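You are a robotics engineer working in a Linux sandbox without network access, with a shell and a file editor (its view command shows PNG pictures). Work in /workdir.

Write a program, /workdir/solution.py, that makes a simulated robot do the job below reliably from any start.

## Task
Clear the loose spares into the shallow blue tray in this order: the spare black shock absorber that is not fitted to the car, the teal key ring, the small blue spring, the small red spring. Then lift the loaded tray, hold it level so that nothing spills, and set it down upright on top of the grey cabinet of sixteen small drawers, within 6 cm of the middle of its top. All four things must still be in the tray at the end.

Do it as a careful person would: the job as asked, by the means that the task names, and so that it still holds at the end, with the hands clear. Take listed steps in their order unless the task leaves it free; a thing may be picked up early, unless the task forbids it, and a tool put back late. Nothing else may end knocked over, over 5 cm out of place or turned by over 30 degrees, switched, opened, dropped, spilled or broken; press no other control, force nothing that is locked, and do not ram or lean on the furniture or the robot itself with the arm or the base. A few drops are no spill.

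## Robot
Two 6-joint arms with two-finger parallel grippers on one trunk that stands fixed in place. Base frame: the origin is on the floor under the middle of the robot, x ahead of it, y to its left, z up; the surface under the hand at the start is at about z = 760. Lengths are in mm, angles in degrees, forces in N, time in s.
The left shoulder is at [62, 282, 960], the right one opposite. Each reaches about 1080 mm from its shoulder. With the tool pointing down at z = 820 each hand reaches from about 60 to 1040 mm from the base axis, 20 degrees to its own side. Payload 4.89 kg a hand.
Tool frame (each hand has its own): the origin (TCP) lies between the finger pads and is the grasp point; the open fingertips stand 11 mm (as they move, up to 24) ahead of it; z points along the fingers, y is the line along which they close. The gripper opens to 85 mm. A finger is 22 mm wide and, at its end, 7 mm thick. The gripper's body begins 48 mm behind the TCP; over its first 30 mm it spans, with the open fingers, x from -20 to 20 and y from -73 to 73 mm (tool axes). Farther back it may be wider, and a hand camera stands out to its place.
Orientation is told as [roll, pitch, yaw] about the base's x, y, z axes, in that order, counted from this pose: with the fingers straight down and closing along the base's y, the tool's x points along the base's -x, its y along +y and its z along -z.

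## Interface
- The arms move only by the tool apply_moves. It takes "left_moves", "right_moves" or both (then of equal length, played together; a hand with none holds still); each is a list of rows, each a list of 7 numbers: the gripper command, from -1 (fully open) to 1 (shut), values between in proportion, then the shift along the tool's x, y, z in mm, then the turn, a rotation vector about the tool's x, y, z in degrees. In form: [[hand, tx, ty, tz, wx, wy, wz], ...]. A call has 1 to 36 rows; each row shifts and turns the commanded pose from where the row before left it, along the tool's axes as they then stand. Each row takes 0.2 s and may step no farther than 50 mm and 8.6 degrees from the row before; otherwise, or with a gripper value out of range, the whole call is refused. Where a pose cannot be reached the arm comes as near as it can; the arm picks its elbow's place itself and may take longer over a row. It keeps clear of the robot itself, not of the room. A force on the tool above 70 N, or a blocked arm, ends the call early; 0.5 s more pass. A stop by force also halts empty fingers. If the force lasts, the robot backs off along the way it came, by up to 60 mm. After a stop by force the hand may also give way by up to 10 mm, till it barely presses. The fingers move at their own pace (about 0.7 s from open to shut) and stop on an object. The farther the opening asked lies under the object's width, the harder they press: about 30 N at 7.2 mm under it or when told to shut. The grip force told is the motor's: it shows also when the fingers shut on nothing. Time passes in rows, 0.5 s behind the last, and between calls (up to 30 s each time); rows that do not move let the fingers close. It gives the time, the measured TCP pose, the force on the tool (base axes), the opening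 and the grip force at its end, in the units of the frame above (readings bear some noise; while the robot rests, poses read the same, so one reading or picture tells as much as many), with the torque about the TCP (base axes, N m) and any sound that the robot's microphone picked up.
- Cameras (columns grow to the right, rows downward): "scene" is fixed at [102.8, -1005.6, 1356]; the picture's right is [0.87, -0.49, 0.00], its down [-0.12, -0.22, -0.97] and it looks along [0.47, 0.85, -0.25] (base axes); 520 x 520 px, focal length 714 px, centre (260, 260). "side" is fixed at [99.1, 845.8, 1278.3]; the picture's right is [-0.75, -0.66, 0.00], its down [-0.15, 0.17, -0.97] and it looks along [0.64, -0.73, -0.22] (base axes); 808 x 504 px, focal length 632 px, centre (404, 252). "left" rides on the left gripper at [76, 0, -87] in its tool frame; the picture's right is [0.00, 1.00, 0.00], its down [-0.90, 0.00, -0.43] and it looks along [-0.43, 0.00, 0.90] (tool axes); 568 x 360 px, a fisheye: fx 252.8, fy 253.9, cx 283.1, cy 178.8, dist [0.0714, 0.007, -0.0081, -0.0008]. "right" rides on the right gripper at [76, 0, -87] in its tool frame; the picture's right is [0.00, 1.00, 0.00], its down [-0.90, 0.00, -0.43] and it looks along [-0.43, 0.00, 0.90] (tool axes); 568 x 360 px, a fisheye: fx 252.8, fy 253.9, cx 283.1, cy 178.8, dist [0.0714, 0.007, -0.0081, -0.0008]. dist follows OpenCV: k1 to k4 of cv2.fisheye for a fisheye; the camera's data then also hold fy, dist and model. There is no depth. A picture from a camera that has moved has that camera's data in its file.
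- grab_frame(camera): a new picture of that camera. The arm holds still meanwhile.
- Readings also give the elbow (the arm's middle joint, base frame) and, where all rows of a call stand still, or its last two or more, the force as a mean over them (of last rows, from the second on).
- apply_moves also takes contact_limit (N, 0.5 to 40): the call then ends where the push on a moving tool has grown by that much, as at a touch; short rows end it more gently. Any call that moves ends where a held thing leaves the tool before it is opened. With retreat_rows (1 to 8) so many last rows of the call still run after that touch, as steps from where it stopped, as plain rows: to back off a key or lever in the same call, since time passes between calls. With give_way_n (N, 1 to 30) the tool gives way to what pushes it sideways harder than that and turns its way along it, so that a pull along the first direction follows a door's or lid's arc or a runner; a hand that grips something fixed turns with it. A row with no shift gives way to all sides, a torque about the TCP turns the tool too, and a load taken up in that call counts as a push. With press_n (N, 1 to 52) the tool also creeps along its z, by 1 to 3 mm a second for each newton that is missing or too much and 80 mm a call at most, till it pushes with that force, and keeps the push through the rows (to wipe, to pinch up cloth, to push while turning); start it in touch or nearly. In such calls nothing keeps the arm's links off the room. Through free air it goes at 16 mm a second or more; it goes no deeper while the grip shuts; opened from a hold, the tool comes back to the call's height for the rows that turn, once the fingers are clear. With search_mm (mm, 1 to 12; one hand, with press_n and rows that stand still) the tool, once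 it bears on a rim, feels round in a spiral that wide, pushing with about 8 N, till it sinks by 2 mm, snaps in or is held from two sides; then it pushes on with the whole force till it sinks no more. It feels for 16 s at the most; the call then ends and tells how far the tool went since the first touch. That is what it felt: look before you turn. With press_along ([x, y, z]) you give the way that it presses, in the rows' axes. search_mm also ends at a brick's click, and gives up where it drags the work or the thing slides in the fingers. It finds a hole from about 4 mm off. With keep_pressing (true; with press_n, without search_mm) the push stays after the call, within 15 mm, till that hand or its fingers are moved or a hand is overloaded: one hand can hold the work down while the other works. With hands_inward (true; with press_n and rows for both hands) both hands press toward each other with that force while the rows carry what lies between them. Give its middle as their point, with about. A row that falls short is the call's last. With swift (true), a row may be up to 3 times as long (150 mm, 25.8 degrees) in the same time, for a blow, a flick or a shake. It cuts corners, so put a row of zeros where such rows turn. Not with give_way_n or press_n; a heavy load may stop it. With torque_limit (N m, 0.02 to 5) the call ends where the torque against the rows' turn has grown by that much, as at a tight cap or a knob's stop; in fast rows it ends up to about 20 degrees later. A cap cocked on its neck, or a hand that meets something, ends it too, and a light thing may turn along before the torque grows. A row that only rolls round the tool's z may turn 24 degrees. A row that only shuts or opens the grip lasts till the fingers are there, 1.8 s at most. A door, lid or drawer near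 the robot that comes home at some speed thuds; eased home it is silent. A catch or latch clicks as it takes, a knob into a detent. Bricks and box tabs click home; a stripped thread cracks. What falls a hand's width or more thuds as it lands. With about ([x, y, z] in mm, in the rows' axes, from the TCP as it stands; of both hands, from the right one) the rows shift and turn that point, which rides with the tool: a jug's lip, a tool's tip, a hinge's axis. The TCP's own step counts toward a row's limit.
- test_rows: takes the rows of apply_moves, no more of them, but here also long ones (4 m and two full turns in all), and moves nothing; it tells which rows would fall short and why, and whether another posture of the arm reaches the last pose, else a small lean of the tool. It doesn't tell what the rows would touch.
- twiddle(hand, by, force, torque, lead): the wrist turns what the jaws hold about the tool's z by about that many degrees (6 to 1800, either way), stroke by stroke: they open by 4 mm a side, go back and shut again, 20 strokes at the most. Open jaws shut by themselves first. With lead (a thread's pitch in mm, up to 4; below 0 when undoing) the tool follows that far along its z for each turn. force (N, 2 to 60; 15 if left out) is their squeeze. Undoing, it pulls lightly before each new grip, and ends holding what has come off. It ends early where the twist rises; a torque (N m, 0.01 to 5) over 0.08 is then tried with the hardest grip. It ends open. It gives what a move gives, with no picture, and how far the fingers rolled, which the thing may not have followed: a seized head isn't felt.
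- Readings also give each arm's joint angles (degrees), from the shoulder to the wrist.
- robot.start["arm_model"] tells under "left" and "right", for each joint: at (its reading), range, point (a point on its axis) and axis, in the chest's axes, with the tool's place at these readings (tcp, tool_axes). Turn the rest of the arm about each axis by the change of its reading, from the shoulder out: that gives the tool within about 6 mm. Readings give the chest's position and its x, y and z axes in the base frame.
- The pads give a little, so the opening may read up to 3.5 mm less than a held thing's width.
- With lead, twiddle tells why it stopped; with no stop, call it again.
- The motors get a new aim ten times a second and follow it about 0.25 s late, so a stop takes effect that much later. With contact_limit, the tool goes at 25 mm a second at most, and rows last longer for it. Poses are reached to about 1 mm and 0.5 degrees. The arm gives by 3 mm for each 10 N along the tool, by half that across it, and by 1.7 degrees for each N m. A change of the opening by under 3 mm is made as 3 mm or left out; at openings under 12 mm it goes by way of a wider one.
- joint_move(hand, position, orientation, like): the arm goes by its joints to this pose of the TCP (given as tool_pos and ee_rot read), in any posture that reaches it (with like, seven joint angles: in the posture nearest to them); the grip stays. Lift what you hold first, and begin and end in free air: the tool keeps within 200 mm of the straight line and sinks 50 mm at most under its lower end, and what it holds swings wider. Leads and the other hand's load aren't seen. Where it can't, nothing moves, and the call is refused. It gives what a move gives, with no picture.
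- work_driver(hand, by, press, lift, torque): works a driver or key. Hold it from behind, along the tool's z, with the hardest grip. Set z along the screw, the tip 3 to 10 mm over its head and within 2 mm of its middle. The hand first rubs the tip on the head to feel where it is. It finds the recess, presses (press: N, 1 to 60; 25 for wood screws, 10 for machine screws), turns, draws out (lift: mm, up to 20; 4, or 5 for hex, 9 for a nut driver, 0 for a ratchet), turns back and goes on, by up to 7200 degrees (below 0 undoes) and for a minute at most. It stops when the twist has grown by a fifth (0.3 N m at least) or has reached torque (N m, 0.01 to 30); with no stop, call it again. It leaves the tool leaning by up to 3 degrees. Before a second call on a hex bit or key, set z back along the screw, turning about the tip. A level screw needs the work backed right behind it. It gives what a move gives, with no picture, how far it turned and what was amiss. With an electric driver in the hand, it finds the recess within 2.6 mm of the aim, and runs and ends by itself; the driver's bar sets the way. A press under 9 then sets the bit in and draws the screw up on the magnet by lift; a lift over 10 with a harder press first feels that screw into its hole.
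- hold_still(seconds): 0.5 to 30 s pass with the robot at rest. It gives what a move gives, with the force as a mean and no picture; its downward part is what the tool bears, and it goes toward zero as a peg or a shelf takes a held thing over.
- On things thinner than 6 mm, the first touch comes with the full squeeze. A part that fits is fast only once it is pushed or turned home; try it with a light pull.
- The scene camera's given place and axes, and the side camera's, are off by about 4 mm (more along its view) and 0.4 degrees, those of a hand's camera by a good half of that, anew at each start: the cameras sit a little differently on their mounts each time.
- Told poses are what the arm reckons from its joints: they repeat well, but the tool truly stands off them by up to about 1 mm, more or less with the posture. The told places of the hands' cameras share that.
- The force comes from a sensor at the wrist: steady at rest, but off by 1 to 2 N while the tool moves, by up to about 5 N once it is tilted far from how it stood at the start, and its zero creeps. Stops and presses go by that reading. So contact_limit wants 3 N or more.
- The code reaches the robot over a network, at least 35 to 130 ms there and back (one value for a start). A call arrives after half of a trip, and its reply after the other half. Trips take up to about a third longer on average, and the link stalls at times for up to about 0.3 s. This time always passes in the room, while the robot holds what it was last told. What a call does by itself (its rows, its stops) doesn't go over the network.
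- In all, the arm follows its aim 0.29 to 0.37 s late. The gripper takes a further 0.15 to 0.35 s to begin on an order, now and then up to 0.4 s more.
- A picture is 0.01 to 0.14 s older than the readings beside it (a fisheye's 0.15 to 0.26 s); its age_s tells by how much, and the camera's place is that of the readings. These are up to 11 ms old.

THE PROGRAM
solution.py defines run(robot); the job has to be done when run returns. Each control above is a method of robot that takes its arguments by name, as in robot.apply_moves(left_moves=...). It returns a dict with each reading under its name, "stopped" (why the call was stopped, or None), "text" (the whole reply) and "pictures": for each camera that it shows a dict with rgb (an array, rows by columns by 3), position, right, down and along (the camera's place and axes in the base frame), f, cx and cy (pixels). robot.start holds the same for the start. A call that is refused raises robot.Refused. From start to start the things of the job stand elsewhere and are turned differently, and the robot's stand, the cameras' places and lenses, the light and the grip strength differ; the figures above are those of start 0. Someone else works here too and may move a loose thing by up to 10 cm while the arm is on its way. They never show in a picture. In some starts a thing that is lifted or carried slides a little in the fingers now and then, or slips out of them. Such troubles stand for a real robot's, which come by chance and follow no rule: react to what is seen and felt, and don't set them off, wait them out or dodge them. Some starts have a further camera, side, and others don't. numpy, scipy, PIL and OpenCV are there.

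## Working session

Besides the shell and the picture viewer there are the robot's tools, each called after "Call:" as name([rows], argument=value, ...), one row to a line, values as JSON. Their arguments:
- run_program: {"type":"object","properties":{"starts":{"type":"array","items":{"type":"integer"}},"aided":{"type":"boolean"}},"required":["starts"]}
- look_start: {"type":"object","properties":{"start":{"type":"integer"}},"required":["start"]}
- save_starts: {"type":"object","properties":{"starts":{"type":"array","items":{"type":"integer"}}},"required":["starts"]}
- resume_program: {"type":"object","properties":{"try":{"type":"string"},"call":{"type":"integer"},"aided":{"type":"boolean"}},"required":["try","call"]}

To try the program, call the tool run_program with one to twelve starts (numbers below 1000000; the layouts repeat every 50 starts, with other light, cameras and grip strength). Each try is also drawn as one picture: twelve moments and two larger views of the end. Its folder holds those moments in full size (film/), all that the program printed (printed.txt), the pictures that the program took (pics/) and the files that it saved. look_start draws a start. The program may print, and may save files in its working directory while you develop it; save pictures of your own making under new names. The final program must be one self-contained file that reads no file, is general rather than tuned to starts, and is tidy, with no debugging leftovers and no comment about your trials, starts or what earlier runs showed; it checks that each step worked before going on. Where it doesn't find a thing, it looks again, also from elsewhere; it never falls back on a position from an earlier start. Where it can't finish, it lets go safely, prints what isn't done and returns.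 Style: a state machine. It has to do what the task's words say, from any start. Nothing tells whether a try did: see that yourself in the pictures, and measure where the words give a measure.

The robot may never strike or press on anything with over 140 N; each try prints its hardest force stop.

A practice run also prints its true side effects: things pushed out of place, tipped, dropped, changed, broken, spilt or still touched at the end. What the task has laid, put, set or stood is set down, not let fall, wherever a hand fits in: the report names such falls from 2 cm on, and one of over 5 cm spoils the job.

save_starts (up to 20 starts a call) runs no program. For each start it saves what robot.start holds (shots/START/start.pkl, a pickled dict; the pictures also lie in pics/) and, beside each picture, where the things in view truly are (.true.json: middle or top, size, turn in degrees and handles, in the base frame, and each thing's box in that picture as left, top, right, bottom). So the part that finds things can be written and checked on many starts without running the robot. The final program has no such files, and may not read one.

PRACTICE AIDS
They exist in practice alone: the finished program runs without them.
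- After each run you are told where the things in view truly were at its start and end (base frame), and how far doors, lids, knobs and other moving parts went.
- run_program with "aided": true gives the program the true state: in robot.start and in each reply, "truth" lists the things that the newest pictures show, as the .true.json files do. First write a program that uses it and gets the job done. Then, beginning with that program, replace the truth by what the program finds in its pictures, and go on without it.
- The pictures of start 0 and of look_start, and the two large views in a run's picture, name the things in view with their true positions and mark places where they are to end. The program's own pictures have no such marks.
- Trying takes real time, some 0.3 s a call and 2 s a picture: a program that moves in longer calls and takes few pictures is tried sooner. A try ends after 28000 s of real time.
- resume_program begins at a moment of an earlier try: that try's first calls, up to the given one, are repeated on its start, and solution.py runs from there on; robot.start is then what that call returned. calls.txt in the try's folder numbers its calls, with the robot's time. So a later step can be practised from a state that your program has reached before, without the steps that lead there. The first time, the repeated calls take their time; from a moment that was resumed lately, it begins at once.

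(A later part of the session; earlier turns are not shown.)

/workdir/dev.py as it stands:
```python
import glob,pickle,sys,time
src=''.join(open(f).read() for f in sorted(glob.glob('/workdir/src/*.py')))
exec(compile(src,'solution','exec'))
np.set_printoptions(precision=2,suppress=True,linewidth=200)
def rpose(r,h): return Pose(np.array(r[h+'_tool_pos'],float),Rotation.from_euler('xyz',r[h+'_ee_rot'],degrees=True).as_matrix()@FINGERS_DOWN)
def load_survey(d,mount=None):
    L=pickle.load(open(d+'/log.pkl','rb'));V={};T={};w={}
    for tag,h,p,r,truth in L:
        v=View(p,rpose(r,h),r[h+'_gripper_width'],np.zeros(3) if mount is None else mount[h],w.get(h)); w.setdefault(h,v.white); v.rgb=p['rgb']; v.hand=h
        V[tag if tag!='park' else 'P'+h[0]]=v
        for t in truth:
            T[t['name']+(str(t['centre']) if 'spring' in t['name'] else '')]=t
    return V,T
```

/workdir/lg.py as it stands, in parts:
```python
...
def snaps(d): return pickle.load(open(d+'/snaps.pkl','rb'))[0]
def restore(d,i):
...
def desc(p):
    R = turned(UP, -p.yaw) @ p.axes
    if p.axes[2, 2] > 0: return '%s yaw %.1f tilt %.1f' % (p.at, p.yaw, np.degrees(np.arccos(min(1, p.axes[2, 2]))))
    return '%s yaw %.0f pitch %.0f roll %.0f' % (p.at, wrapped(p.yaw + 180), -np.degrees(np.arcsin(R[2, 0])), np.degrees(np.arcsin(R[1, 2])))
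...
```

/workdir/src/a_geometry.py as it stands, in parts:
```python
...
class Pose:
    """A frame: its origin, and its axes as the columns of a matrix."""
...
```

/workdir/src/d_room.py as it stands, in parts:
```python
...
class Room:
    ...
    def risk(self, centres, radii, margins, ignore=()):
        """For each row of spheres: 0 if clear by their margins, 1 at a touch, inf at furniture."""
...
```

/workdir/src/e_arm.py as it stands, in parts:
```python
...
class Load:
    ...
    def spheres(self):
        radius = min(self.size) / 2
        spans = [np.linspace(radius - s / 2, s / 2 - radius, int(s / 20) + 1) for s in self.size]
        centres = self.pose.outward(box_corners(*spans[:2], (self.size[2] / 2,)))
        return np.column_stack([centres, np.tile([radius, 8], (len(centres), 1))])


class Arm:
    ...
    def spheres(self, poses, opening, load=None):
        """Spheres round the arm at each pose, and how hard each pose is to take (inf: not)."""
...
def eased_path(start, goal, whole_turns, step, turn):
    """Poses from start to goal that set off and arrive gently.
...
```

```bash
cd /workdir && grep -B12 -m1 "no clear way" runs/013_start0/log.txt | cut -c1-170; python - <<'E'
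from lg import *
d='runs/013_start0'; S=snaps(d); i=[k for k,s in enumerate(S) if s['tag']=='fail'][0]; job=restore(d,i); arm=job.arms[0]; goal=Pose(*job.extra[1:])
print(desc(arm.pose),desc(goal))
for wt in (0,1,-1):
    p=eased_path(arm.pose,goal,wt,42,7.5); sp,st=arm.spheres(p,85); print(wt,st.round(1),job.room.risk(*sp).round(1))
E
```

```text
  held tray yaw 20 true-est [0.9 1.4 1.7] yaw -161 tilt 4
  in hand [806.3 311.4 1082.6] yaw 20.0 tilt 0.8 true-est [-0.2 1.7 2.4] yaw -161 tilt 4
   #159 apply l n9 t343 [975.8 313.5 1104.0] [4.2 26.0 -158.7] w 74.8 29.6 F [-0.6 0.3 0.0] 
   #160 look 55 l shock abs [991.0 317.0 1095.0] -22 tilt 4 | parts tra [977.0 313.0 1093.0] -161 tilt 4 | key ring [957.0 307.0 1092.0] -30 tilt 4 | shock spr [998.0 341
  held tray yaw 20 true-est [0.0 1.8 1.1] yaw -161 tilt 4
  in hand [976.5 311.3 1083.0] yaw 19.6 tilt 3.0 true-est [0.4 1.2 -0.0] yaw -161 tilt 4
   #161 apply l n36 t351 [976.8 297.5 1083.5] [4.5 27.3 -173.3] w 74.8 29.9 F [-0.4 0.5 1.0] stopped in row 36 (left hand): the force on the tool changed by as much as wa
  lower goal [976.8 313.1 1081.0] yaw 160 pitch -28 roll -1 above 2.5
   #162 apply l n1 t352 [976.8 297.6 1083.4] [5.0 27.0 -173.1] w 85.3 0.1 F [-0.8 0.6 0.2] 
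   #163 apply l n4 t354 [976.5 297.4 1105.4] [5.0 27.0 -173.1] w 85.3 0.1 F [-0.5 0.5 0.0] 
  noted tray [977.4 295.2 1060.0] yaw 4.9 tilt 0.0 |true-est [-0.4 17.8 23.0] yaw -161 tilt 4
== inspect  cpu 30
  !! travel there is no clear way for the left arm
[ 976.5  297.4 1105.4] yaw -173 pitch -27 roll -5 [ 916.78  305.17 1141.05] yaw -90 pitch 8 roll -15
0 [inf inf 0.7 0.9 1.2 inf inf inf inf inf inf inf inf inf inf 0.9 0.6 0.4] [0. 0. 0. 0. 0. 0. 0. 0. 0. 0. 0. 0. 0. 0. 0. 0. 0. 0.]
1 [inf 0.4 0.5 0.7 1.  inf inf inf inf inf inf inf inf inf inf inf inf inf inf inf inf inf inf inf inf inf inf inf inf inf inf inf inf inf inf inf inf inf inf inf inf inf inf inf inf inf inf inf inf
 inf inf inf inf inf inf inf inf inf inf inf inf inf 1.  0.8 0.5 0.4] [0. 0. 0. 0. 0. 0. 0. 0. 0. 0. 0. 0. 0. 0. 0. 0. 0. 0. 0. 0. 0. 0. 0. 0. 0. 0. 0. 0. 0. 0. 0. 0. 0. 0. 0. 0. 0. 0. 0. 0. 0. 0. 0. 0. 0. 0. 0. 0. 0. 0. 0. 0. 0. 0. 0. 0. 0. 0. 0. 0. 0. 0. 0. 0. 0. 0.]
-1 [inf inf inf 0.7 1.  inf inf inf inf inf inf inf inf inf inf inf inf inf inf inf inf inf inf inf inf inf inf inf inf inf inf inf inf inf inf inf inf inf 1.  0.7 0.5 0.4 0.4 0.4] [0. 0. 0. 0. 0. 0. 0. 0. 0. 0. 0. 0. 0. 0. 0. 0. 0. 0. 0. 0. 0. 0. 0. 0. 0. 0. 0. 0. 0. 0. 0. 0. 0. 0. 0. 0. 0. 0. 0. 0. 0. 0. 0. 0.]
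```

```bash
cd /workdir; ls; wc -l src/*.py; cat mk.sh; cat src/a_geometry.py
```

```text
__pycache__
base.py
dev.py
devwrap.py
ed.py
ex_body.py
exp_fob.py
lg.py
lo.sh
m1.py
m2.py
m3.py
mk.sh
mont.py
pics
runs
shots
solution.py
src
src_old1
start0
su.py
t1.py
t10.py
t11.py
t12.py
t13.py
t2.py
t3.py
t4.py
t5.py
t6.py
t7.py
t8.py
t9.py
tab.py
tab2.py
v
  157 src/a_geometry.py
  168 src/b_view.py
  341 src/c_find.py
  146 src/d_room.py
  408 src/e_arm.py
  452 src/f_job.py
 1672 total
#!/bin/bash
cd /workdir; if [ "$1" = final ]; then cat src/*.py > solution.py; else cat src/*.py devwrap.py > solution.py; fi; python -m py_compile solution.py && wc -l solution.py
"""Clear four spares into the blue tray and set the tray on the drawer cabinet.

Everything is found with the two hand cameras. Lengths are mm, angles degrees,
all in the base frame unless a name says otherwise. The job itself is the state
machine in class Job at the end of this file.
"""
from collections import Counter
from contextlib import suppress
from dataclasses import dataclass, replace
from itertools import product

import cv2
import numpy as np
from scipy import ndimage
from scipy.optimize import least_squares
from scipy.spatial import ConvexHull, cKDTree
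from scipy.spatial.transform import Rotation

BENCH_Z = 760.0
UP = np.array([0.0, 0.0, 1.0])
FINGERS_DOWN = np.diag([-1.0, 1.0, -1.0])
FULL_OPENING = 85.0
CABINET_SIZE = np.array([160.0, 400.0, 300.0])
DRAWER_PULL = 12.0
TRAY_SIZE = np.array([100.0, 75.0, 20.0])
TRAY_WALL = 3.0
TRAY_FLOOR = 4.0
HOVER = 50.0
SKIM = 22.0
RELEASE_GAP = 5.0


# ---------------------------------------------------------------- geometry

def unit(vector):
    return vector / np.maximum(np.linalg.norm(vector, axis=-1, keepdims=True), 1e-9)


def turned(axis, degrees):
    """The rotation matrix of a turn about an axis."""
    return Rotation.from_rotvec(np.radians(degrees) * np.asarray(axis, float)).as_matrix()


def heading(vector):
    return float(np.degrees(np.arctan2(vector[1], vector[0])))


def wrapped(degrees, period=360.0):
    return (degrees + period / 2) % period - period / 2


@dataclass(frozen=True)
class Pose:
    """A frame: its origin, and its axes as the columns of a matrix."""
    at: np.ndarray
    axes: np.ndarray

    @staticmethod
    def level(at, yaw=0.0):
        return Pose(np.array(at, float), turned(UP, yaw))

    @staticmethod
    def tool(at, yaw=0.0, pitch=0.0, roll=0.0):
        """Fingers down; pitch swings their tips toward the yaw, roll to its left."""
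        lean = turned([0, 1, 0], -pitch) @ turned([1, 0, 0], roll)
        return Pose(np.array(at, float), turned(UP, yaw) @ lean @ FINGERS_DOWN)

    @property
    def yaw(self):
        return heading(self.axes[:, 0])

    @property
    def tilt(self):
        return float(np.degrees(np.arccos(np.clip(self.axes[2, 2], -1, 1))))

    def __matmul__(self, other):
        return Pose(self.outward(other.at), self.axes @ other.axes)

    def inverse(self):
        return Pose(-self.at @ self.axes, self.axes.T)

    def outward(self, points):
        """Points of this frame, in the frame around it."""
        return np.asarray(points, float) @ self.axes.T + self.at

    def inward(self, points):
        return (np.asarray(points, float) - self.at) @ self.axes

    def shifted(self, shift):
        return Pose(self.at + shift, self.axes)

    def facing_like(self, other):
        """This level pose or its half turn, whichever is nearer to the other's yaw."""
        return Pose.level(self.at, other.yaw + wrapped(self.yaw - other.yaw, 180))

    def turn_to(self, other):
        """The rotation vector, in this frame's axes, that leads to the other's."""
        return Rotation.from_matrix(self.axes.T @ other.axes).as_rotvec(degrees=True)

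    def steps_to(self, other, step, turn):
        """Evenly spaced poses up to the other one, which is the last of them."""
        shift, spin = other.at - self.at, self.turn_to(other)
        count = int(max(np.linalg.norm(shift) / step, np.linalg.norm(spin) / turn)) + 1
        parts = np.arange(1, count + 1)[:, None] / count
        spins = Rotation.from_rotvec(parts * spin, degrees=True).as_matrix()
        return [Pose(self.at + part * shift, self.axes @ s) for part, s in zip(parts, spins)]


def box_corners(xs, ys, zs):
    return np.array(list(product(xs, ys, zs)), float)


def box_around(size):
    """The corners of a box that stands on the origin."""
    return box_corners((-0.5, 0.5), (-0.5, 0.5), (0, 1)) * size


def rounded_rectangle(length, width, radius, z):
    angles = np.radians([0, 30, 60, 90])
    quarter = (np.array([length / 2 - radius, width / 2 - radius])
               + radius * np.column_stack([np.cos(angles), np.sin(angles)]))
    return np.array([[sx * x, sy * y, z] for sx, sy in product((1, -1), repeat=2)
                     for x, y in quarter])


def box_distance(points, pose, size):
    """Signed distance to a box that stands on the origin of the pose."""
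    beyond = np.abs(pose.inward(points) - [0, 0, size[2] / 2]) - np.asarray(size) / 2
    return (np.linalg.norm(np.maximum(beyond, 0), axis=-1)
            + np.minimum(beyond.max(axis=-1), 0))


def fingertip_depth(opening):
    """How far ahead of the TCP the fingertips stand: they swing on a parallel linkage."""
    return np.sqrt(57.15 ** 2 - (opening / 2 - 6.2) ** 2) - 33.1


def finger_pad(opening, side):
    tip = fingertip_depth(opening)
    return box_corners((-11, 11), side * (opening / 2 + np.array([0, 7])), (tip, tip - 37))


def hand_parts(opening):
    """Convex pieces of the gripper that show in its own camera, in the tool frame."""
    tip, half = fingertip_depth(opening), opening / 2
    parts = [box_corners((-20, 20), (-40, 40), (-51, -75))]
    for side in (1, -1):
        knuckle = box_corners((-20, 20), side * (half + np.array([0, 26])), (tip - 42, tip - 52))
        parts += [finger_pad(opening, side),
                  box_corners((-9, 9), side * (half + np.array([4, 14])), (tip - 4, tip - 42)),
                  np.vstack([knuckle, box_corners((-20, 20), (side * 5, side * 70), (-75,))])]
    return parts


TRAY_SHAPE = np.vstack([rounded_rectangle(*TRAY_SIZE[:2] - 0.4, 9.8, 18.8),
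                        rounded_rectangle(*TRAY_SIZE[:2] - 2.4, 8.8, 3.3)])
CABINET_SHAPE = box_around(CABINET_SIZE)
```

```bash
cd /workdir; cat src/b_view.py src/c_find.py
```

```text
# ---------------------------------------------------------------- pictures

def ramp(values, zero, one):
    return np.clip((values - zero) / (one - zero), 0, 1)


def sample(image, pixels, outside=0.0):
    """Bilinear samples of an image at pixel positions (..., 2)."""
    return ndimage.map_coordinates(image, [pixels[..., 1], pixels[..., 0]], order=1, cval=outside)


class View:
    """One picture of a hand's fisheye camera, balanced so that the bench is white."""

    def __init__(self, picture, tool, opening, mount_error, white=None):
        self.picture, self.tool, self.opening = picture, tool, opening
        self.origin = np.array(picture["position"], float) + tool.axes @ mount_error
        self.axes = np.array([picture["right"], picture["down"], picture["along"]], float)
        self.focal = np.array([picture["f"], picture.get("fy", picture["f"])])
        self.centre = np.array([picture["cx"], picture["cy"]])
        self.distortion = np.append(np.array(picture["dist"])[::-1], 1.0)
        rgb = cv2.GaussianBlur(picture["rgb"].astype(np.float32), (0, 0), 0.6)
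        self.shape = rgb.shape[:2]
        self.open = self._open_mask(mount_error)
        self.white = self._bench_colour(rgb, white)
        red, green, blue = np.moveaxis(rgb / self.white + 0.02, 2, 0).astype(np.float32)
        self.light = (red + green + blue) / 3
        self.red, self.blue = np.log(red / green), np.log(blue / green)
        self.blue_over_red = blue - red

    def _open_mask(self, mount_error):
        """Pixels that show the room, not the hand or the lens's rim."""
        mask = np.zeros(self.shape, np.uint8)
        cv2.circle(mask, tuple(self.centre.astype(int).tolist()), int(1.12 * self.focal[0]), 1, -1)
        for part in hand_parts(self.opening):
            mask[self.silhouette(self.tool.outward(part))] = 0
        margin = 7 if mount_error.any() else 15
        return cv2.erode(mask, np.ones((margin, margin), np.uint8), borderValue=0) > 0

    def _bench_colour(self, rgb, known):
        ground = np.stack(np.meshgrid(np.arange(300, 1000, 8.0), np.arange(-400, 400, 8.0),
                                      [BENCH_Z]), -1).reshape(-1, 3)
        columns, rows = self.project(ground[self.shows(ground)]).astype(int).T
        colours = rgb[rows, columns]
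        if known is not None:
            ratio = colours / known
            level = ratio.mean(axis=1)
            colours = colours[(np.ptp(ratio, axis=1) < 0.15 * level) & (level > 0.7)]
            if len(colours) < 200:
                return known
        level = colours.mean(axis=1)
        return np.median(colours[level >= np.median(level)], axis=0)

    def project(self, points):
        local = (points - self.origin) @ self.axes.T
        off_axis = np.hypot(local[..., 0], local[..., 1]) + 1e-9
        angle = np.minimum(np.arctan2(off_axis, local[..., 2]), 1.5)
        radius = angle * np.polyval(self.distortion, angle * angle)
        return self.centre + self.focal * local[..., :2] * (radius / off_axis)[..., None]

    def rays(self, pixels):
        plane = (np.asarray(pixels, float) - self.centre) / self.focal
        angle = radius = np.linalg.norm(plane, axis=-1, keepdims=True) + 1e-9
        for _ in range(8):
            angle = radius / np.polyval(self.distortion, angle * angle)
        return np.concatenate([plane / radius * np.sin(angle), np.cos(angle)], -1) @ self.axes

    def on_plane(self, pixels, z):
        rays = self.rays(pixels)
        return self.origin + rays * (z - self.origin[2]) / np.minimum(rays[..., 2:], -1e-3)

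    def lookup(self, image, points):
        """An image's nearest pixels at these points; zero outside the picture."""
        pixels = self.project(points).round().astype(int) + 1
        return np.pad(image, 1)[np.clip(pixels[..., 1], 0, self.shape[0] + 1),
                                np.clip(pixels[..., 0], 0, self.shape[1] + 1)]

    def shows(self, points):
        return self.lookup(self.open, points)

    def outline(self, corners, spacing=0.012):
        """Points round a convex body's silhouette, as (corner, next corner, part of the way)."""
        rays = unit(corners - self.origin)
        middle = unit(rays.mean(axis=0))
        across = unit(np.cross(self.axes[1], middle))
        flat = rays @ np.array([across, np.cross(middle, across)]).T
        hull = ConvexHull(flat / np.maximum(rays @ middle, 0.05)[:, None]).vertices
        first, second, along = [], [], []
        for a, b in zip(hull, np.roll(hull, -1)):
            count = int(np.linalg.norm(rays[a] - rays[b]) / spacing) + 1
            first += [a] * count
            second += [b] * count
            along += list((np.arange(count) + 0.5) / count)
        return np.array(first), np.array(second), np.array(along)[:, None]

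    def contour(self, corners, spacing=0.012):
        first, second, along = self.outline(corners, spacing)
        return self.project(corners[first] + along * (corners[second] - corners[first]))

    def silhouette(self, corners):
        outline = self.contour(corners).round().astype(np.int32)
        return cv2.fillPoly(np.zeros(self.shape, np.uint8), [outline], 1) > 0


def match_edges(view, image, usable, corners, reach):
    """Look for the edge across each point of a silhouette; also count the points looked at."""
    offsets = np.arange(-reach - 1.5, reach + 1.6, 0.5)
    first, second, along = view.outline(corners)
    edge = corners[second] - corners[first]
    pixels = view.project(corners[first] + along * edge)
    tangent = unit(view.project(corners[first] + (along + 0.01) * edge) - pixels)
    normal = tangent[:, ::-1] * [1, -1]
    line = pixels[:, None] + offsets[:, None] * normal[:, None]
    profile = sample(image, line)
    fall = np.maximum(profile[:, :-6] - profile[:, 6:], 0)
    near_peak = np.abs(np.arange(fall.shape[1]) - fall.argmax(axis=1)[:, None]) <= 4
    weight = (fall * near_peak) ** 3 + 1e-12
    found = pixels + (weight @ offsets[3:-3] / weight.sum(axis=1))[:, None] * normal
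    seen = sample(usable.astype(np.float32), line).min(axis=1) > 0.99
    good = seen & (fall.max(axis=1) > 0.25)
    return [part[good] for part in (first, second, along, normal, found)], seen.sum()


def fit_outline(layers, values, reaches, stiffness=0.0):
    """Adjust values until silhouettes lie on the edges of their images.

    A layer is (view, image, usable, body): body(values) gives the corners of a convex body,
    and the image is high inside it and low around it. Returns the values and the share of
    the usable outline that was found where it belongs.
    """
    start = np.array(values, float)
    change, share = np.zeros(len(start)), 0.0
    for reach in reaches if layers else ():
        matches, counts = zip(*[match_edges(view, image, usable, body(start + change), reach)
                                for view, image, usable, body in layers])

        def misses(trial):
            parts = []
            for (view, _, _, body), (first, second, along, normal, found) in zip(layers, matches):
                corners = body(start + trial)
                pixels = view.project(corners[first] + along * (corners[second] - corners[first]))
                parts.append(((pixels - found) * normal).sum(axis=1))
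            return np.concatenate(parts)

        if len(misses(change)) < 12:
            return start + change, 0.0
        change = least_squares(lambda c: np.append(misses(c), np.multiply(stiffness, c)), change,
                               loss="cauchy", f_scale=max(1.0, reach / 4), max_nfev=15).x
        share = (np.abs(misses(change)) < 2.0).sum() / sum(counts)
    return start + change, share


def measure_mount_error(views):
    """How far the camera sits off its told place, from the fingertips in open-jawed views."""
    view = views[0]
    darkness = 1 - np.percentile([np.minimum(v.light, 0.7) for v in views], 80, axis=0) / 0.7
    layers = []
    for side in (1, -1):
        pad = view.tool.outward(finger_pad(view.opening, side))
        column, row = view.project(pad[[0, 4]].mean(axis=0)).astype(int).tolist()
        tip = np.zeros(view.shape, np.uint8)
        cv2.rectangle(tip, (column - 30 * side, row - 40), (column + 14 * side, row + 45), 1, -1)
        layers.append((view, darkness, tip, lambda s, pad=pad: pad - view.tool.axes @ s))
    shift, share = fit_outline(layers, np.zeros(3), (7, 4, 3), stiffness=0.3)
    told = [v.tool.inward(v.origin) for v in views]
    return shift + told[0] - np.mean(told, axis=0) if share > 0.6 else np.zeros(3)


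# ---------------------------------------------------------------- the cabinet and the tray

def neutral(view):
    """How surely a pixel has the hue of the bench, which the grey cabinet shares."""
    return (ramp(np.abs(view.red + 0.02), 0.17, 0.09)
            * ramp(view.blue, -0.26, -0.06) * ramp(view.blue, 0.22, 0.12))


def cabinet_corners(values):
    return Pose.level([values[0], values[1], BENCH_Z], values[2]).outward(CABINET_SHAPE)


def fit_cabinet(views, guess):
    """Refine the cabinet's pose on its outline, or return None."""
    layers = [(view, 1.5 * neutral(view) * ramp(view.light, 1.0, 0.25), view.open, cabinet_corners)
              for view in views if view.shows(guess.outward(CABINET_SHAPE)).sum() > 1]
    (x, y, yaw), share = fit_outline(layers, [*guess.at[:2], guess.yaw], (10, 6, 4, 3, 3))
    return Pose.level([x, y, BENCH_Z], yaw) if share > 0.6 else None


def find_cabinet(views):
    """The cabinet's pose (origin under its middle, x from front to back), or None."""
    gains = [((neutral(view) * ramp(view.light, 0.1, 0.2) * ramp(view.light, 0.8, 0.6) - 0.45)
              * view.open)[2::4, 2::4] for view in views]

    def grey_covered(values):
        total = 0.0
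        for view, gain in zip(views, gains):
            pixels = (view.contour(cabinet_corners(values), spacing=0.15) / 4).astype(np.int32)
            total += gain[cv2.fillPoly(np.zeros(gain.shape, np.uint8), [pixels], 1) > 0].sum()
        return total

    best = max(product(range(700, 1200, 40), range(-400, 640, 40), (0,)), key=grey_covered)
    for step in (16, 6):
        best = max((np.add(best, np.multiply(move, (step, step, step / 3)))
                    for move in product((-2, -1, 0, 1, 2), repeat=3)), key=grey_covered)
    return fit_cabinet(views, Pose.level([*best[:2], BENCH_Z], best[2]))


def ground_grid(low, high, step, z):
    xs, ys = np.arange(low[0], high[0], step), np.arange(low[1], high[1], step)
    return np.stack(np.meshgrid(xs, ys, [z], indexing="ij"), -1)[:, :, 0]


def best_match(images, templates, step, reach, yaws):
    """The score, grid index and yaw at which weighted regions best fit gridded images.

    templates(x, y) gives one weight array for each image, in the thing's own axes.
    """
    offsets = np.arange(-int(reach / step), int(reach / step) + 1) * step
    x, y = np.meshgrid(offsets, offsets, indexing="ij")
    best = (-np.inf, None, None)
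    for yaw in yaws:
        cos, sin = np.cos(np.radians(yaw)), np.sin(np.radians(yaw))
        scores = sum(cv2.filter2D(image.astype(np.float32), -1, weights.astype(np.float32),
                                  borderType=cv2.BORDER_CONSTANT)
                     for image, weights in zip(images, templates(cos * x + sin * y,
                                                                 cos * y - sin * x)))
        if scores.max() > best[0]:
            best = (scores.max(), np.unravel_index(scores.argmax(), scores.shape), yaw)
    return best


def tray_blue(view):
    return ramp(view.blue, 0.26, 0.36) * ramp(view.red, -0.15, -0.3) * (view.light > 0.12)


def fit_tray(views, guess, free=(0, 1, 5), reaches=(12, 8, 5, 3, 3)):
    """Refine a tray pose on its outline; free lists which of x, y, z and the turns may change."""
    def moved(values):
        change = np.zeros(6)
        change[list(free)] = values
        spin = Rotation.from_rotvec(change[3:], degrees=True).as_matrix()
        return guess @ Pose(change[:3], spin)

    layers = [(view, np.clip(view.blue_over_red / 0.3, 0, 1.5), view.open,
               lambda values: moved(values).outward(TRAY_SHAPE)) for view in views]
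    values, share = fit_outline(layers, np.zeros(len(free)), reaches, stiffness=0.02)
    return moved(values) if share > 0.6 else None


def fit_standing_tray(views, guess):
    """Refine a level tray pose; the guessed height is kept unless the tray's size belies it."""
    tray = fit_tray(views, guess, free=(0, 1, 2, 5))
    if tray is None or abs(tray.at[2] - guess.at[2]) > 8:
        return tray
    return fit_tray(views, Pose.level([*tray.at[:2], guess.at[2]], tray.yaw), reaches=(5, 3, 3))


def find_tray(views, low, high, z=BENCH_Z):
    """The pose of the tray (origin under its middle, x along it) standing near z, or None."""
    def template(x, y):
        beyond = np.maximum(np.abs(x) - TRAY_SIZE[0] / 2, np.abs(y) - TRAY_SIZE[1] / 2)
        inside, around = beyond < 0, (beyond > 4) & (beyond < 16)
        return [inside / inside.sum() - around / around.sum()]

    grid = ground_grid(low, high, 3.0, z + 12)
    shown = sum(view.shows(grid) for view in views)
    blue = sum(view.lookup(tray_blue(view) * view.open, grid) for view in views)
    score, index, yaw = best_match([blue / np.maximum(shown, 1)], template, 3.0, 90,
                                   range(0, 180, 6))
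    if score < 0.35:
        return None
    guess = Pose.level([*grid[index][:2], z], yaw)
    views = [view for view in views if view.lookup(tray_blue(view) * view.open,
                                                   guess.outward(TRAY_SHAPE * 0.8)).mean() > 0.4]
    return fit_standing_tray(views, guess)


# ---------------------------------------------------------------- the spares

@dataclass(frozen=True)
class Spare:
    """A loose part. Its frame has x along its length when it lies."""
    name: str
    kind: str
    length: float
    width: float
    height: float
    tint: object
    spread: tuple

    @property
    def size(self):
        return np.array([self.length, self.width, self.height], float)


SHOCK = Spare("shock absorber", "shock", 62, 18, 16,
              lambda v: np.minimum(v.red + v.blue, 2.5 * v.blue + 0.1) / 2 * (v.light < 0.6),
              (2.0, 8.5, 4.0, 15.0))
KEY_RING = Spare("key ring", "fob", 44, 17, 7,
                 lambda v: (-v.red - 2.5 * np.abs(v.blue + 0.06)) * v.light / 1.5,
                 (2.0, 7.0, 4.0, 13.0))
BLUE_SPRING = Spare("blue spring", "spring", 24, 14, 14,
                    lambda v: (v.blue + 0.8 * np.minimum(v.red, 0) - 2 * np.maximum(v.red, 0)),
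                    (2.5, 7.0, 3.5, 10.0))
RED_SPRING = Spare("red spring", "spring", 24, 14, 14,
                   lambda v: 0.7 * (v.red - 1.2 * np.abs(v.blue)),
                   (2.5, 7.0, 3.5, 10.0))
SPARES = (SHOCK, KEY_RING, BLUE_SPRING, RED_SPRING)


@dataclass
class Sighting:
    """A patch of a spare's colour in one view."""
    view: View
    ray: np.ndarray
    covariance: np.ndarray
    yaw: float
    score: float

    def at_height(self, z):
        return self.view.origin + self.ray * (z - self.view.origin[2]) / self.ray[2]

    def miss(self, point):
        return np.linalg.norm(np.cross(point - self.view.origin, self.ray))


def sightings(view, spare, z):
    """Patches that have the spare's colour and size if they lie at about this height."""
    tint = np.maximum(spare.tint(view), 0) * view.open * (view.light > 0.07)
    smooth = cv2.GaussianBlur(tint.astype(np.float32), (0, 0), 1.0)
    scale = view.focal[0] / max(view.origin[2] - z, 100)
    gap = 2 * int(1.5 * scale) + 1
    mask = cv2.morphologyEx((smooth > 0.05).astype(np.uint8), cv2.MORPH_CLOSE,
                            np.ones((gap, gap), np.uint8))
    labels, _ = ndimage.label(mask)
    plain = np.maximum(neutral(view) * (view.light > 0.45), tray_blue(view))
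    found = []
    for label, (rows, columns) in enumerate(ndimage.find_objects(labels), 1):
        pad = int(4 + 4 * scale)
        window = (slice(max(rows.start - pad, 0), rows.stop + pad),
                  slice(max(columns.start - pad, 0), columns.stop + pad))
        patch = labels[window] == label
        if not 12 <= patch.sum() <= 20000 or smooth[window][patch].max() < 0.075:
            continue
        distance = ndimage.distance_transform_edt(~patch)
        if not view.open[window][distance < 2].all():
            continue
        weights = tint[window][patch] + 1e-6
        rays = view.rays(np.argwhere(patch)[:, ::-1] + [window[1].start, window[0].start])
        ray = unit(weights @ rays)
        if ray[2] > -0.35:
            continue
        reach = (z - view.origin[2]) / ray[2]
        covariance = np.cov(rays.T * reach, aweights=weights)
        thin, long = np.sqrt(np.linalg.eigvalsh(covariance)[1:])
        if not (spare.spread[0] < thin < spare.spread[1]
                and spare.spread[2] < long < spare.spread[3]):
            continue
        ground = rays[:, :2] / rays[:, 2:]
        yaw = heading(np.linalg.eigh(np.cov(ground.T, aweights=weights))[1][:, 1])
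        around = (distance > 2) & (distance <= pad) & view.open[window]
        sighting = Sighting(view, ray, covariance, yaw, plain[window][around].mean())
        if spare.kind == "shock":
            sighting = match_shock(sighting, z)
        elif spare.kind == "spring" and view.light[window][patch].mean() < 0.36:
            continue
        if sighting.score > 0.3:
            found.append(sighting)
    return found


def band(x, y, near, far, inner, outer):
    """Weights that average over near < x < far and inner < |y| < outer."""
    region = (ramp(np.abs(x - (near + far) / 2), (far - near + 1) / 2, (far - near - 1) / 2)
              * ramp(np.abs(y), outer + 0.5, outer - 0.5) * (np.abs(y) >= inner))
    return region / region.sum()


def match_shock(sighting, z):
    """Refine a purple patch on the shock absorber's shape: dark cap, wine-red body, blue coil."""
    def template(x, y):
        dark = (band(x, y, -24, 14, 0, 8.5) - 0.7 * band(x, y, -24, 12, 9.5, 15)
                - 0.15 * band(x, y, -32, -25, 6, 12) - 0.15 * band(x, y, -38, -32, 0, 8))
        return [0.7 * dark, 0.5 * (band(x, y, -13, 14, 0, 7) - band(x, y, -24, -14, 0, 8))]

    view, middle = sighting.view, sighting.at_height(z)
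    grid = ground_grid(middle - 48, middle + 48, 1.0, z)
    pixels = view.project(grid)
    images = [sample(ramp(view.light, 0.75, 0.35), pixels, 0.5),
              sample(ramp(SHOCK.tint(view), 0.04, 0.16), pixels)]
    yaw = best_match(images, template, 1.0, 40, range(0, 360, 12))[2]
    score, index, yaw = best_match(images, template, 1.0, 40, range(yaw - 10, yaw + 11, 2))
    return replace(sighting, ray=unit(grid[index] - view.origin), yaw=yaw, score=score)


def meet(group, z, trust=0.02):
    """The point nearest to the rays of some sightings, drawn lightly toward the height z."""
    matrix, vector = trust * np.outer(UP, UP), trust * z * UP
    for sighting in group:
        across = np.eye(3) - np.outer(sighting.ray, sighting.ray)
        matrix, vector = matrix + across, vector + across @ sighting.view.origin
    return np.linalg.solve(matrix, vector)


def candidates(views, spare, z):
    """Places that several views agree on, the best first, as (score, point, sightings)."""
    pool = [sighting for view in views for sighting in sightings(view, spare, z)]
    found = []
    while pool:
        groups = []
        for seed, lift in product(pool, (-8, 0, 8, 16)):
            point = seed.at_height(z + lift)
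            group = [s for s in pool if s.miss(point) < 7]
            groups.append((sum(s.score for s in group), group))
        score, group = max(groups, key=lambda entry: entry[0])
        pool = [s for s in pool if not any(s is member for member in group)]
        found.append((score, meet(group, z), group))
    return found


@dataclass
class Place:
    """Where a spare is: a level pose under its middle, and its extent along that pose's axes."""
    pose: Pose
    size: np.ndarray

    @property
    def middle(self):
        return self.pose.at + UP * self.size[2] / 2

    @property
    def upright(self):
        return self.size[2] > self.size[0]


def spring_axis(group):
    """The axis, upright or level, that best explains the spread of a spring's patches."""
    def misfit(axis):
        along = np.outer(axis, axis)
        model = 48.0 * along + 21.0 * (np.eye(3) - along)
        total = 0.0
        for sighting in group:
            across = np.eye(3) - np.outer(sighting.ray, sighting.ray)
            error = across @ model @ across - sighting.covariance
            total += np.sum((error - np.trace(error) / 2 * across) ** 2)
        return total

    return min([UP] + [turned(UP, yaw)[:, 0] for yaw in range(0, 180, 6)], key=misfit)


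def ring_side(group, middle, yaw):
    """The fob's yaw, turned so that its x axis points to the brass ring."""
    def brass(direction):
        patch = Pose.level(middle, direction).outward(ground_grid((20, -14), (38, 14), 1.0, -2))
        return sum(s.view.lookup((s.view.blue < -0.2) & s.view.open, patch).sum() for s in group)

    return max((yaw, yaw + 180), key=brass)


def place_of(spare, group, z):
    """A spare's place from sightings of it; z is a guess at the height of its middle."""
    middle = meet(group, z, trust=0.002)
    size = spare.size
    if spare.kind == "spring":
        axis = spring_axis(group)
        yaw = heading(axis)
        size = size[::-1] if axis[2] else size
    else:
        steep = np.array([s.ray[2] ** 4 for s in group])
        yaw = np.degrees(np.angle(steep @ np.exp(2j * np.radians([s.yaw for s in group])))) / 2
        yaw = ring_side(group, middle, yaw) if spare.kind == "fob" else yaw
    ground = middle[2] - size[2] / 2
    if ground < BENCH_Z + 4:
        ground = BENCH_Z
        middle = meet(group, ground + size[2] / 2, trust=10)
    return Place(Pose.level([*middle[:2], ground], yaw), size)


def spares_in_tray(view, tray):
    """The spares that show against the tray's blue, each with its pose in the tray's frame."""
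    def shock(x, y):
        return [0.6 * band(x, y, -24, 14, 0, 6) + 0.4 * band(x, y, -31, 31, 0, 2)
                - 0.3 * band(x, y, -20, 20, 11, 15)]

    def fob(x, y):
        return [band(x, y, -17, 17, 0, 5) - 0.5 * band(x, y, -17, 17, 10, 13)]

    def spring(x, y):
        return [(np.hypot(x, y) < 8) / 200]

    grid = ground_grid(TRAY_WALL - TRAY_SIZE / 2, TRAY_SIZE / 2 - TRAY_WALL, 1.0, TRAY_FLOOR + 8)
    pixels = view.project(tray.outward(grid))
    red, blue = (sample(image, pixels) for image in (view.red, view.blue))
    red, blue = red - np.median(red), blue - np.median(blue)
    looks = {SHOCK: (ramp(red, 0.2, 0.5), shock, 0.6),
             KEY_RING: (ramp(blue, -0.15, -0.3) * ramp(red, 0.1, -0.1), fob, 0.35),
             BLUE_SPRING: (ramp(blue + 0.7 * np.minimum(red, 0.2), 0.08, 0.2), spring, 0.11),
             RED_SPRING: (ramp(red + 0.5 * np.minimum(blue, 0), 0.45, 0.8), spring, 0.15)}
    unclaimed, found = view.shows(tray.outward(grid)), {}
    for spare, (image, template, least) in looks.items():
        yaws = (0,) if spare.kind == "spring" else range(0, 360, 4)
        score, index, yaw = best_match([image * unclaimed], template, 1.0, 34, yaws)
        if score > least:
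            found[spare] = Pose.level([*grid[index][:2], TRAY_FLOOR], yaw)
            if spare is SHOCK:
                unclaimed = unclaimed & (box_distance(grid, found[spare], (52, 21, 20)) > 0)
    return found
```

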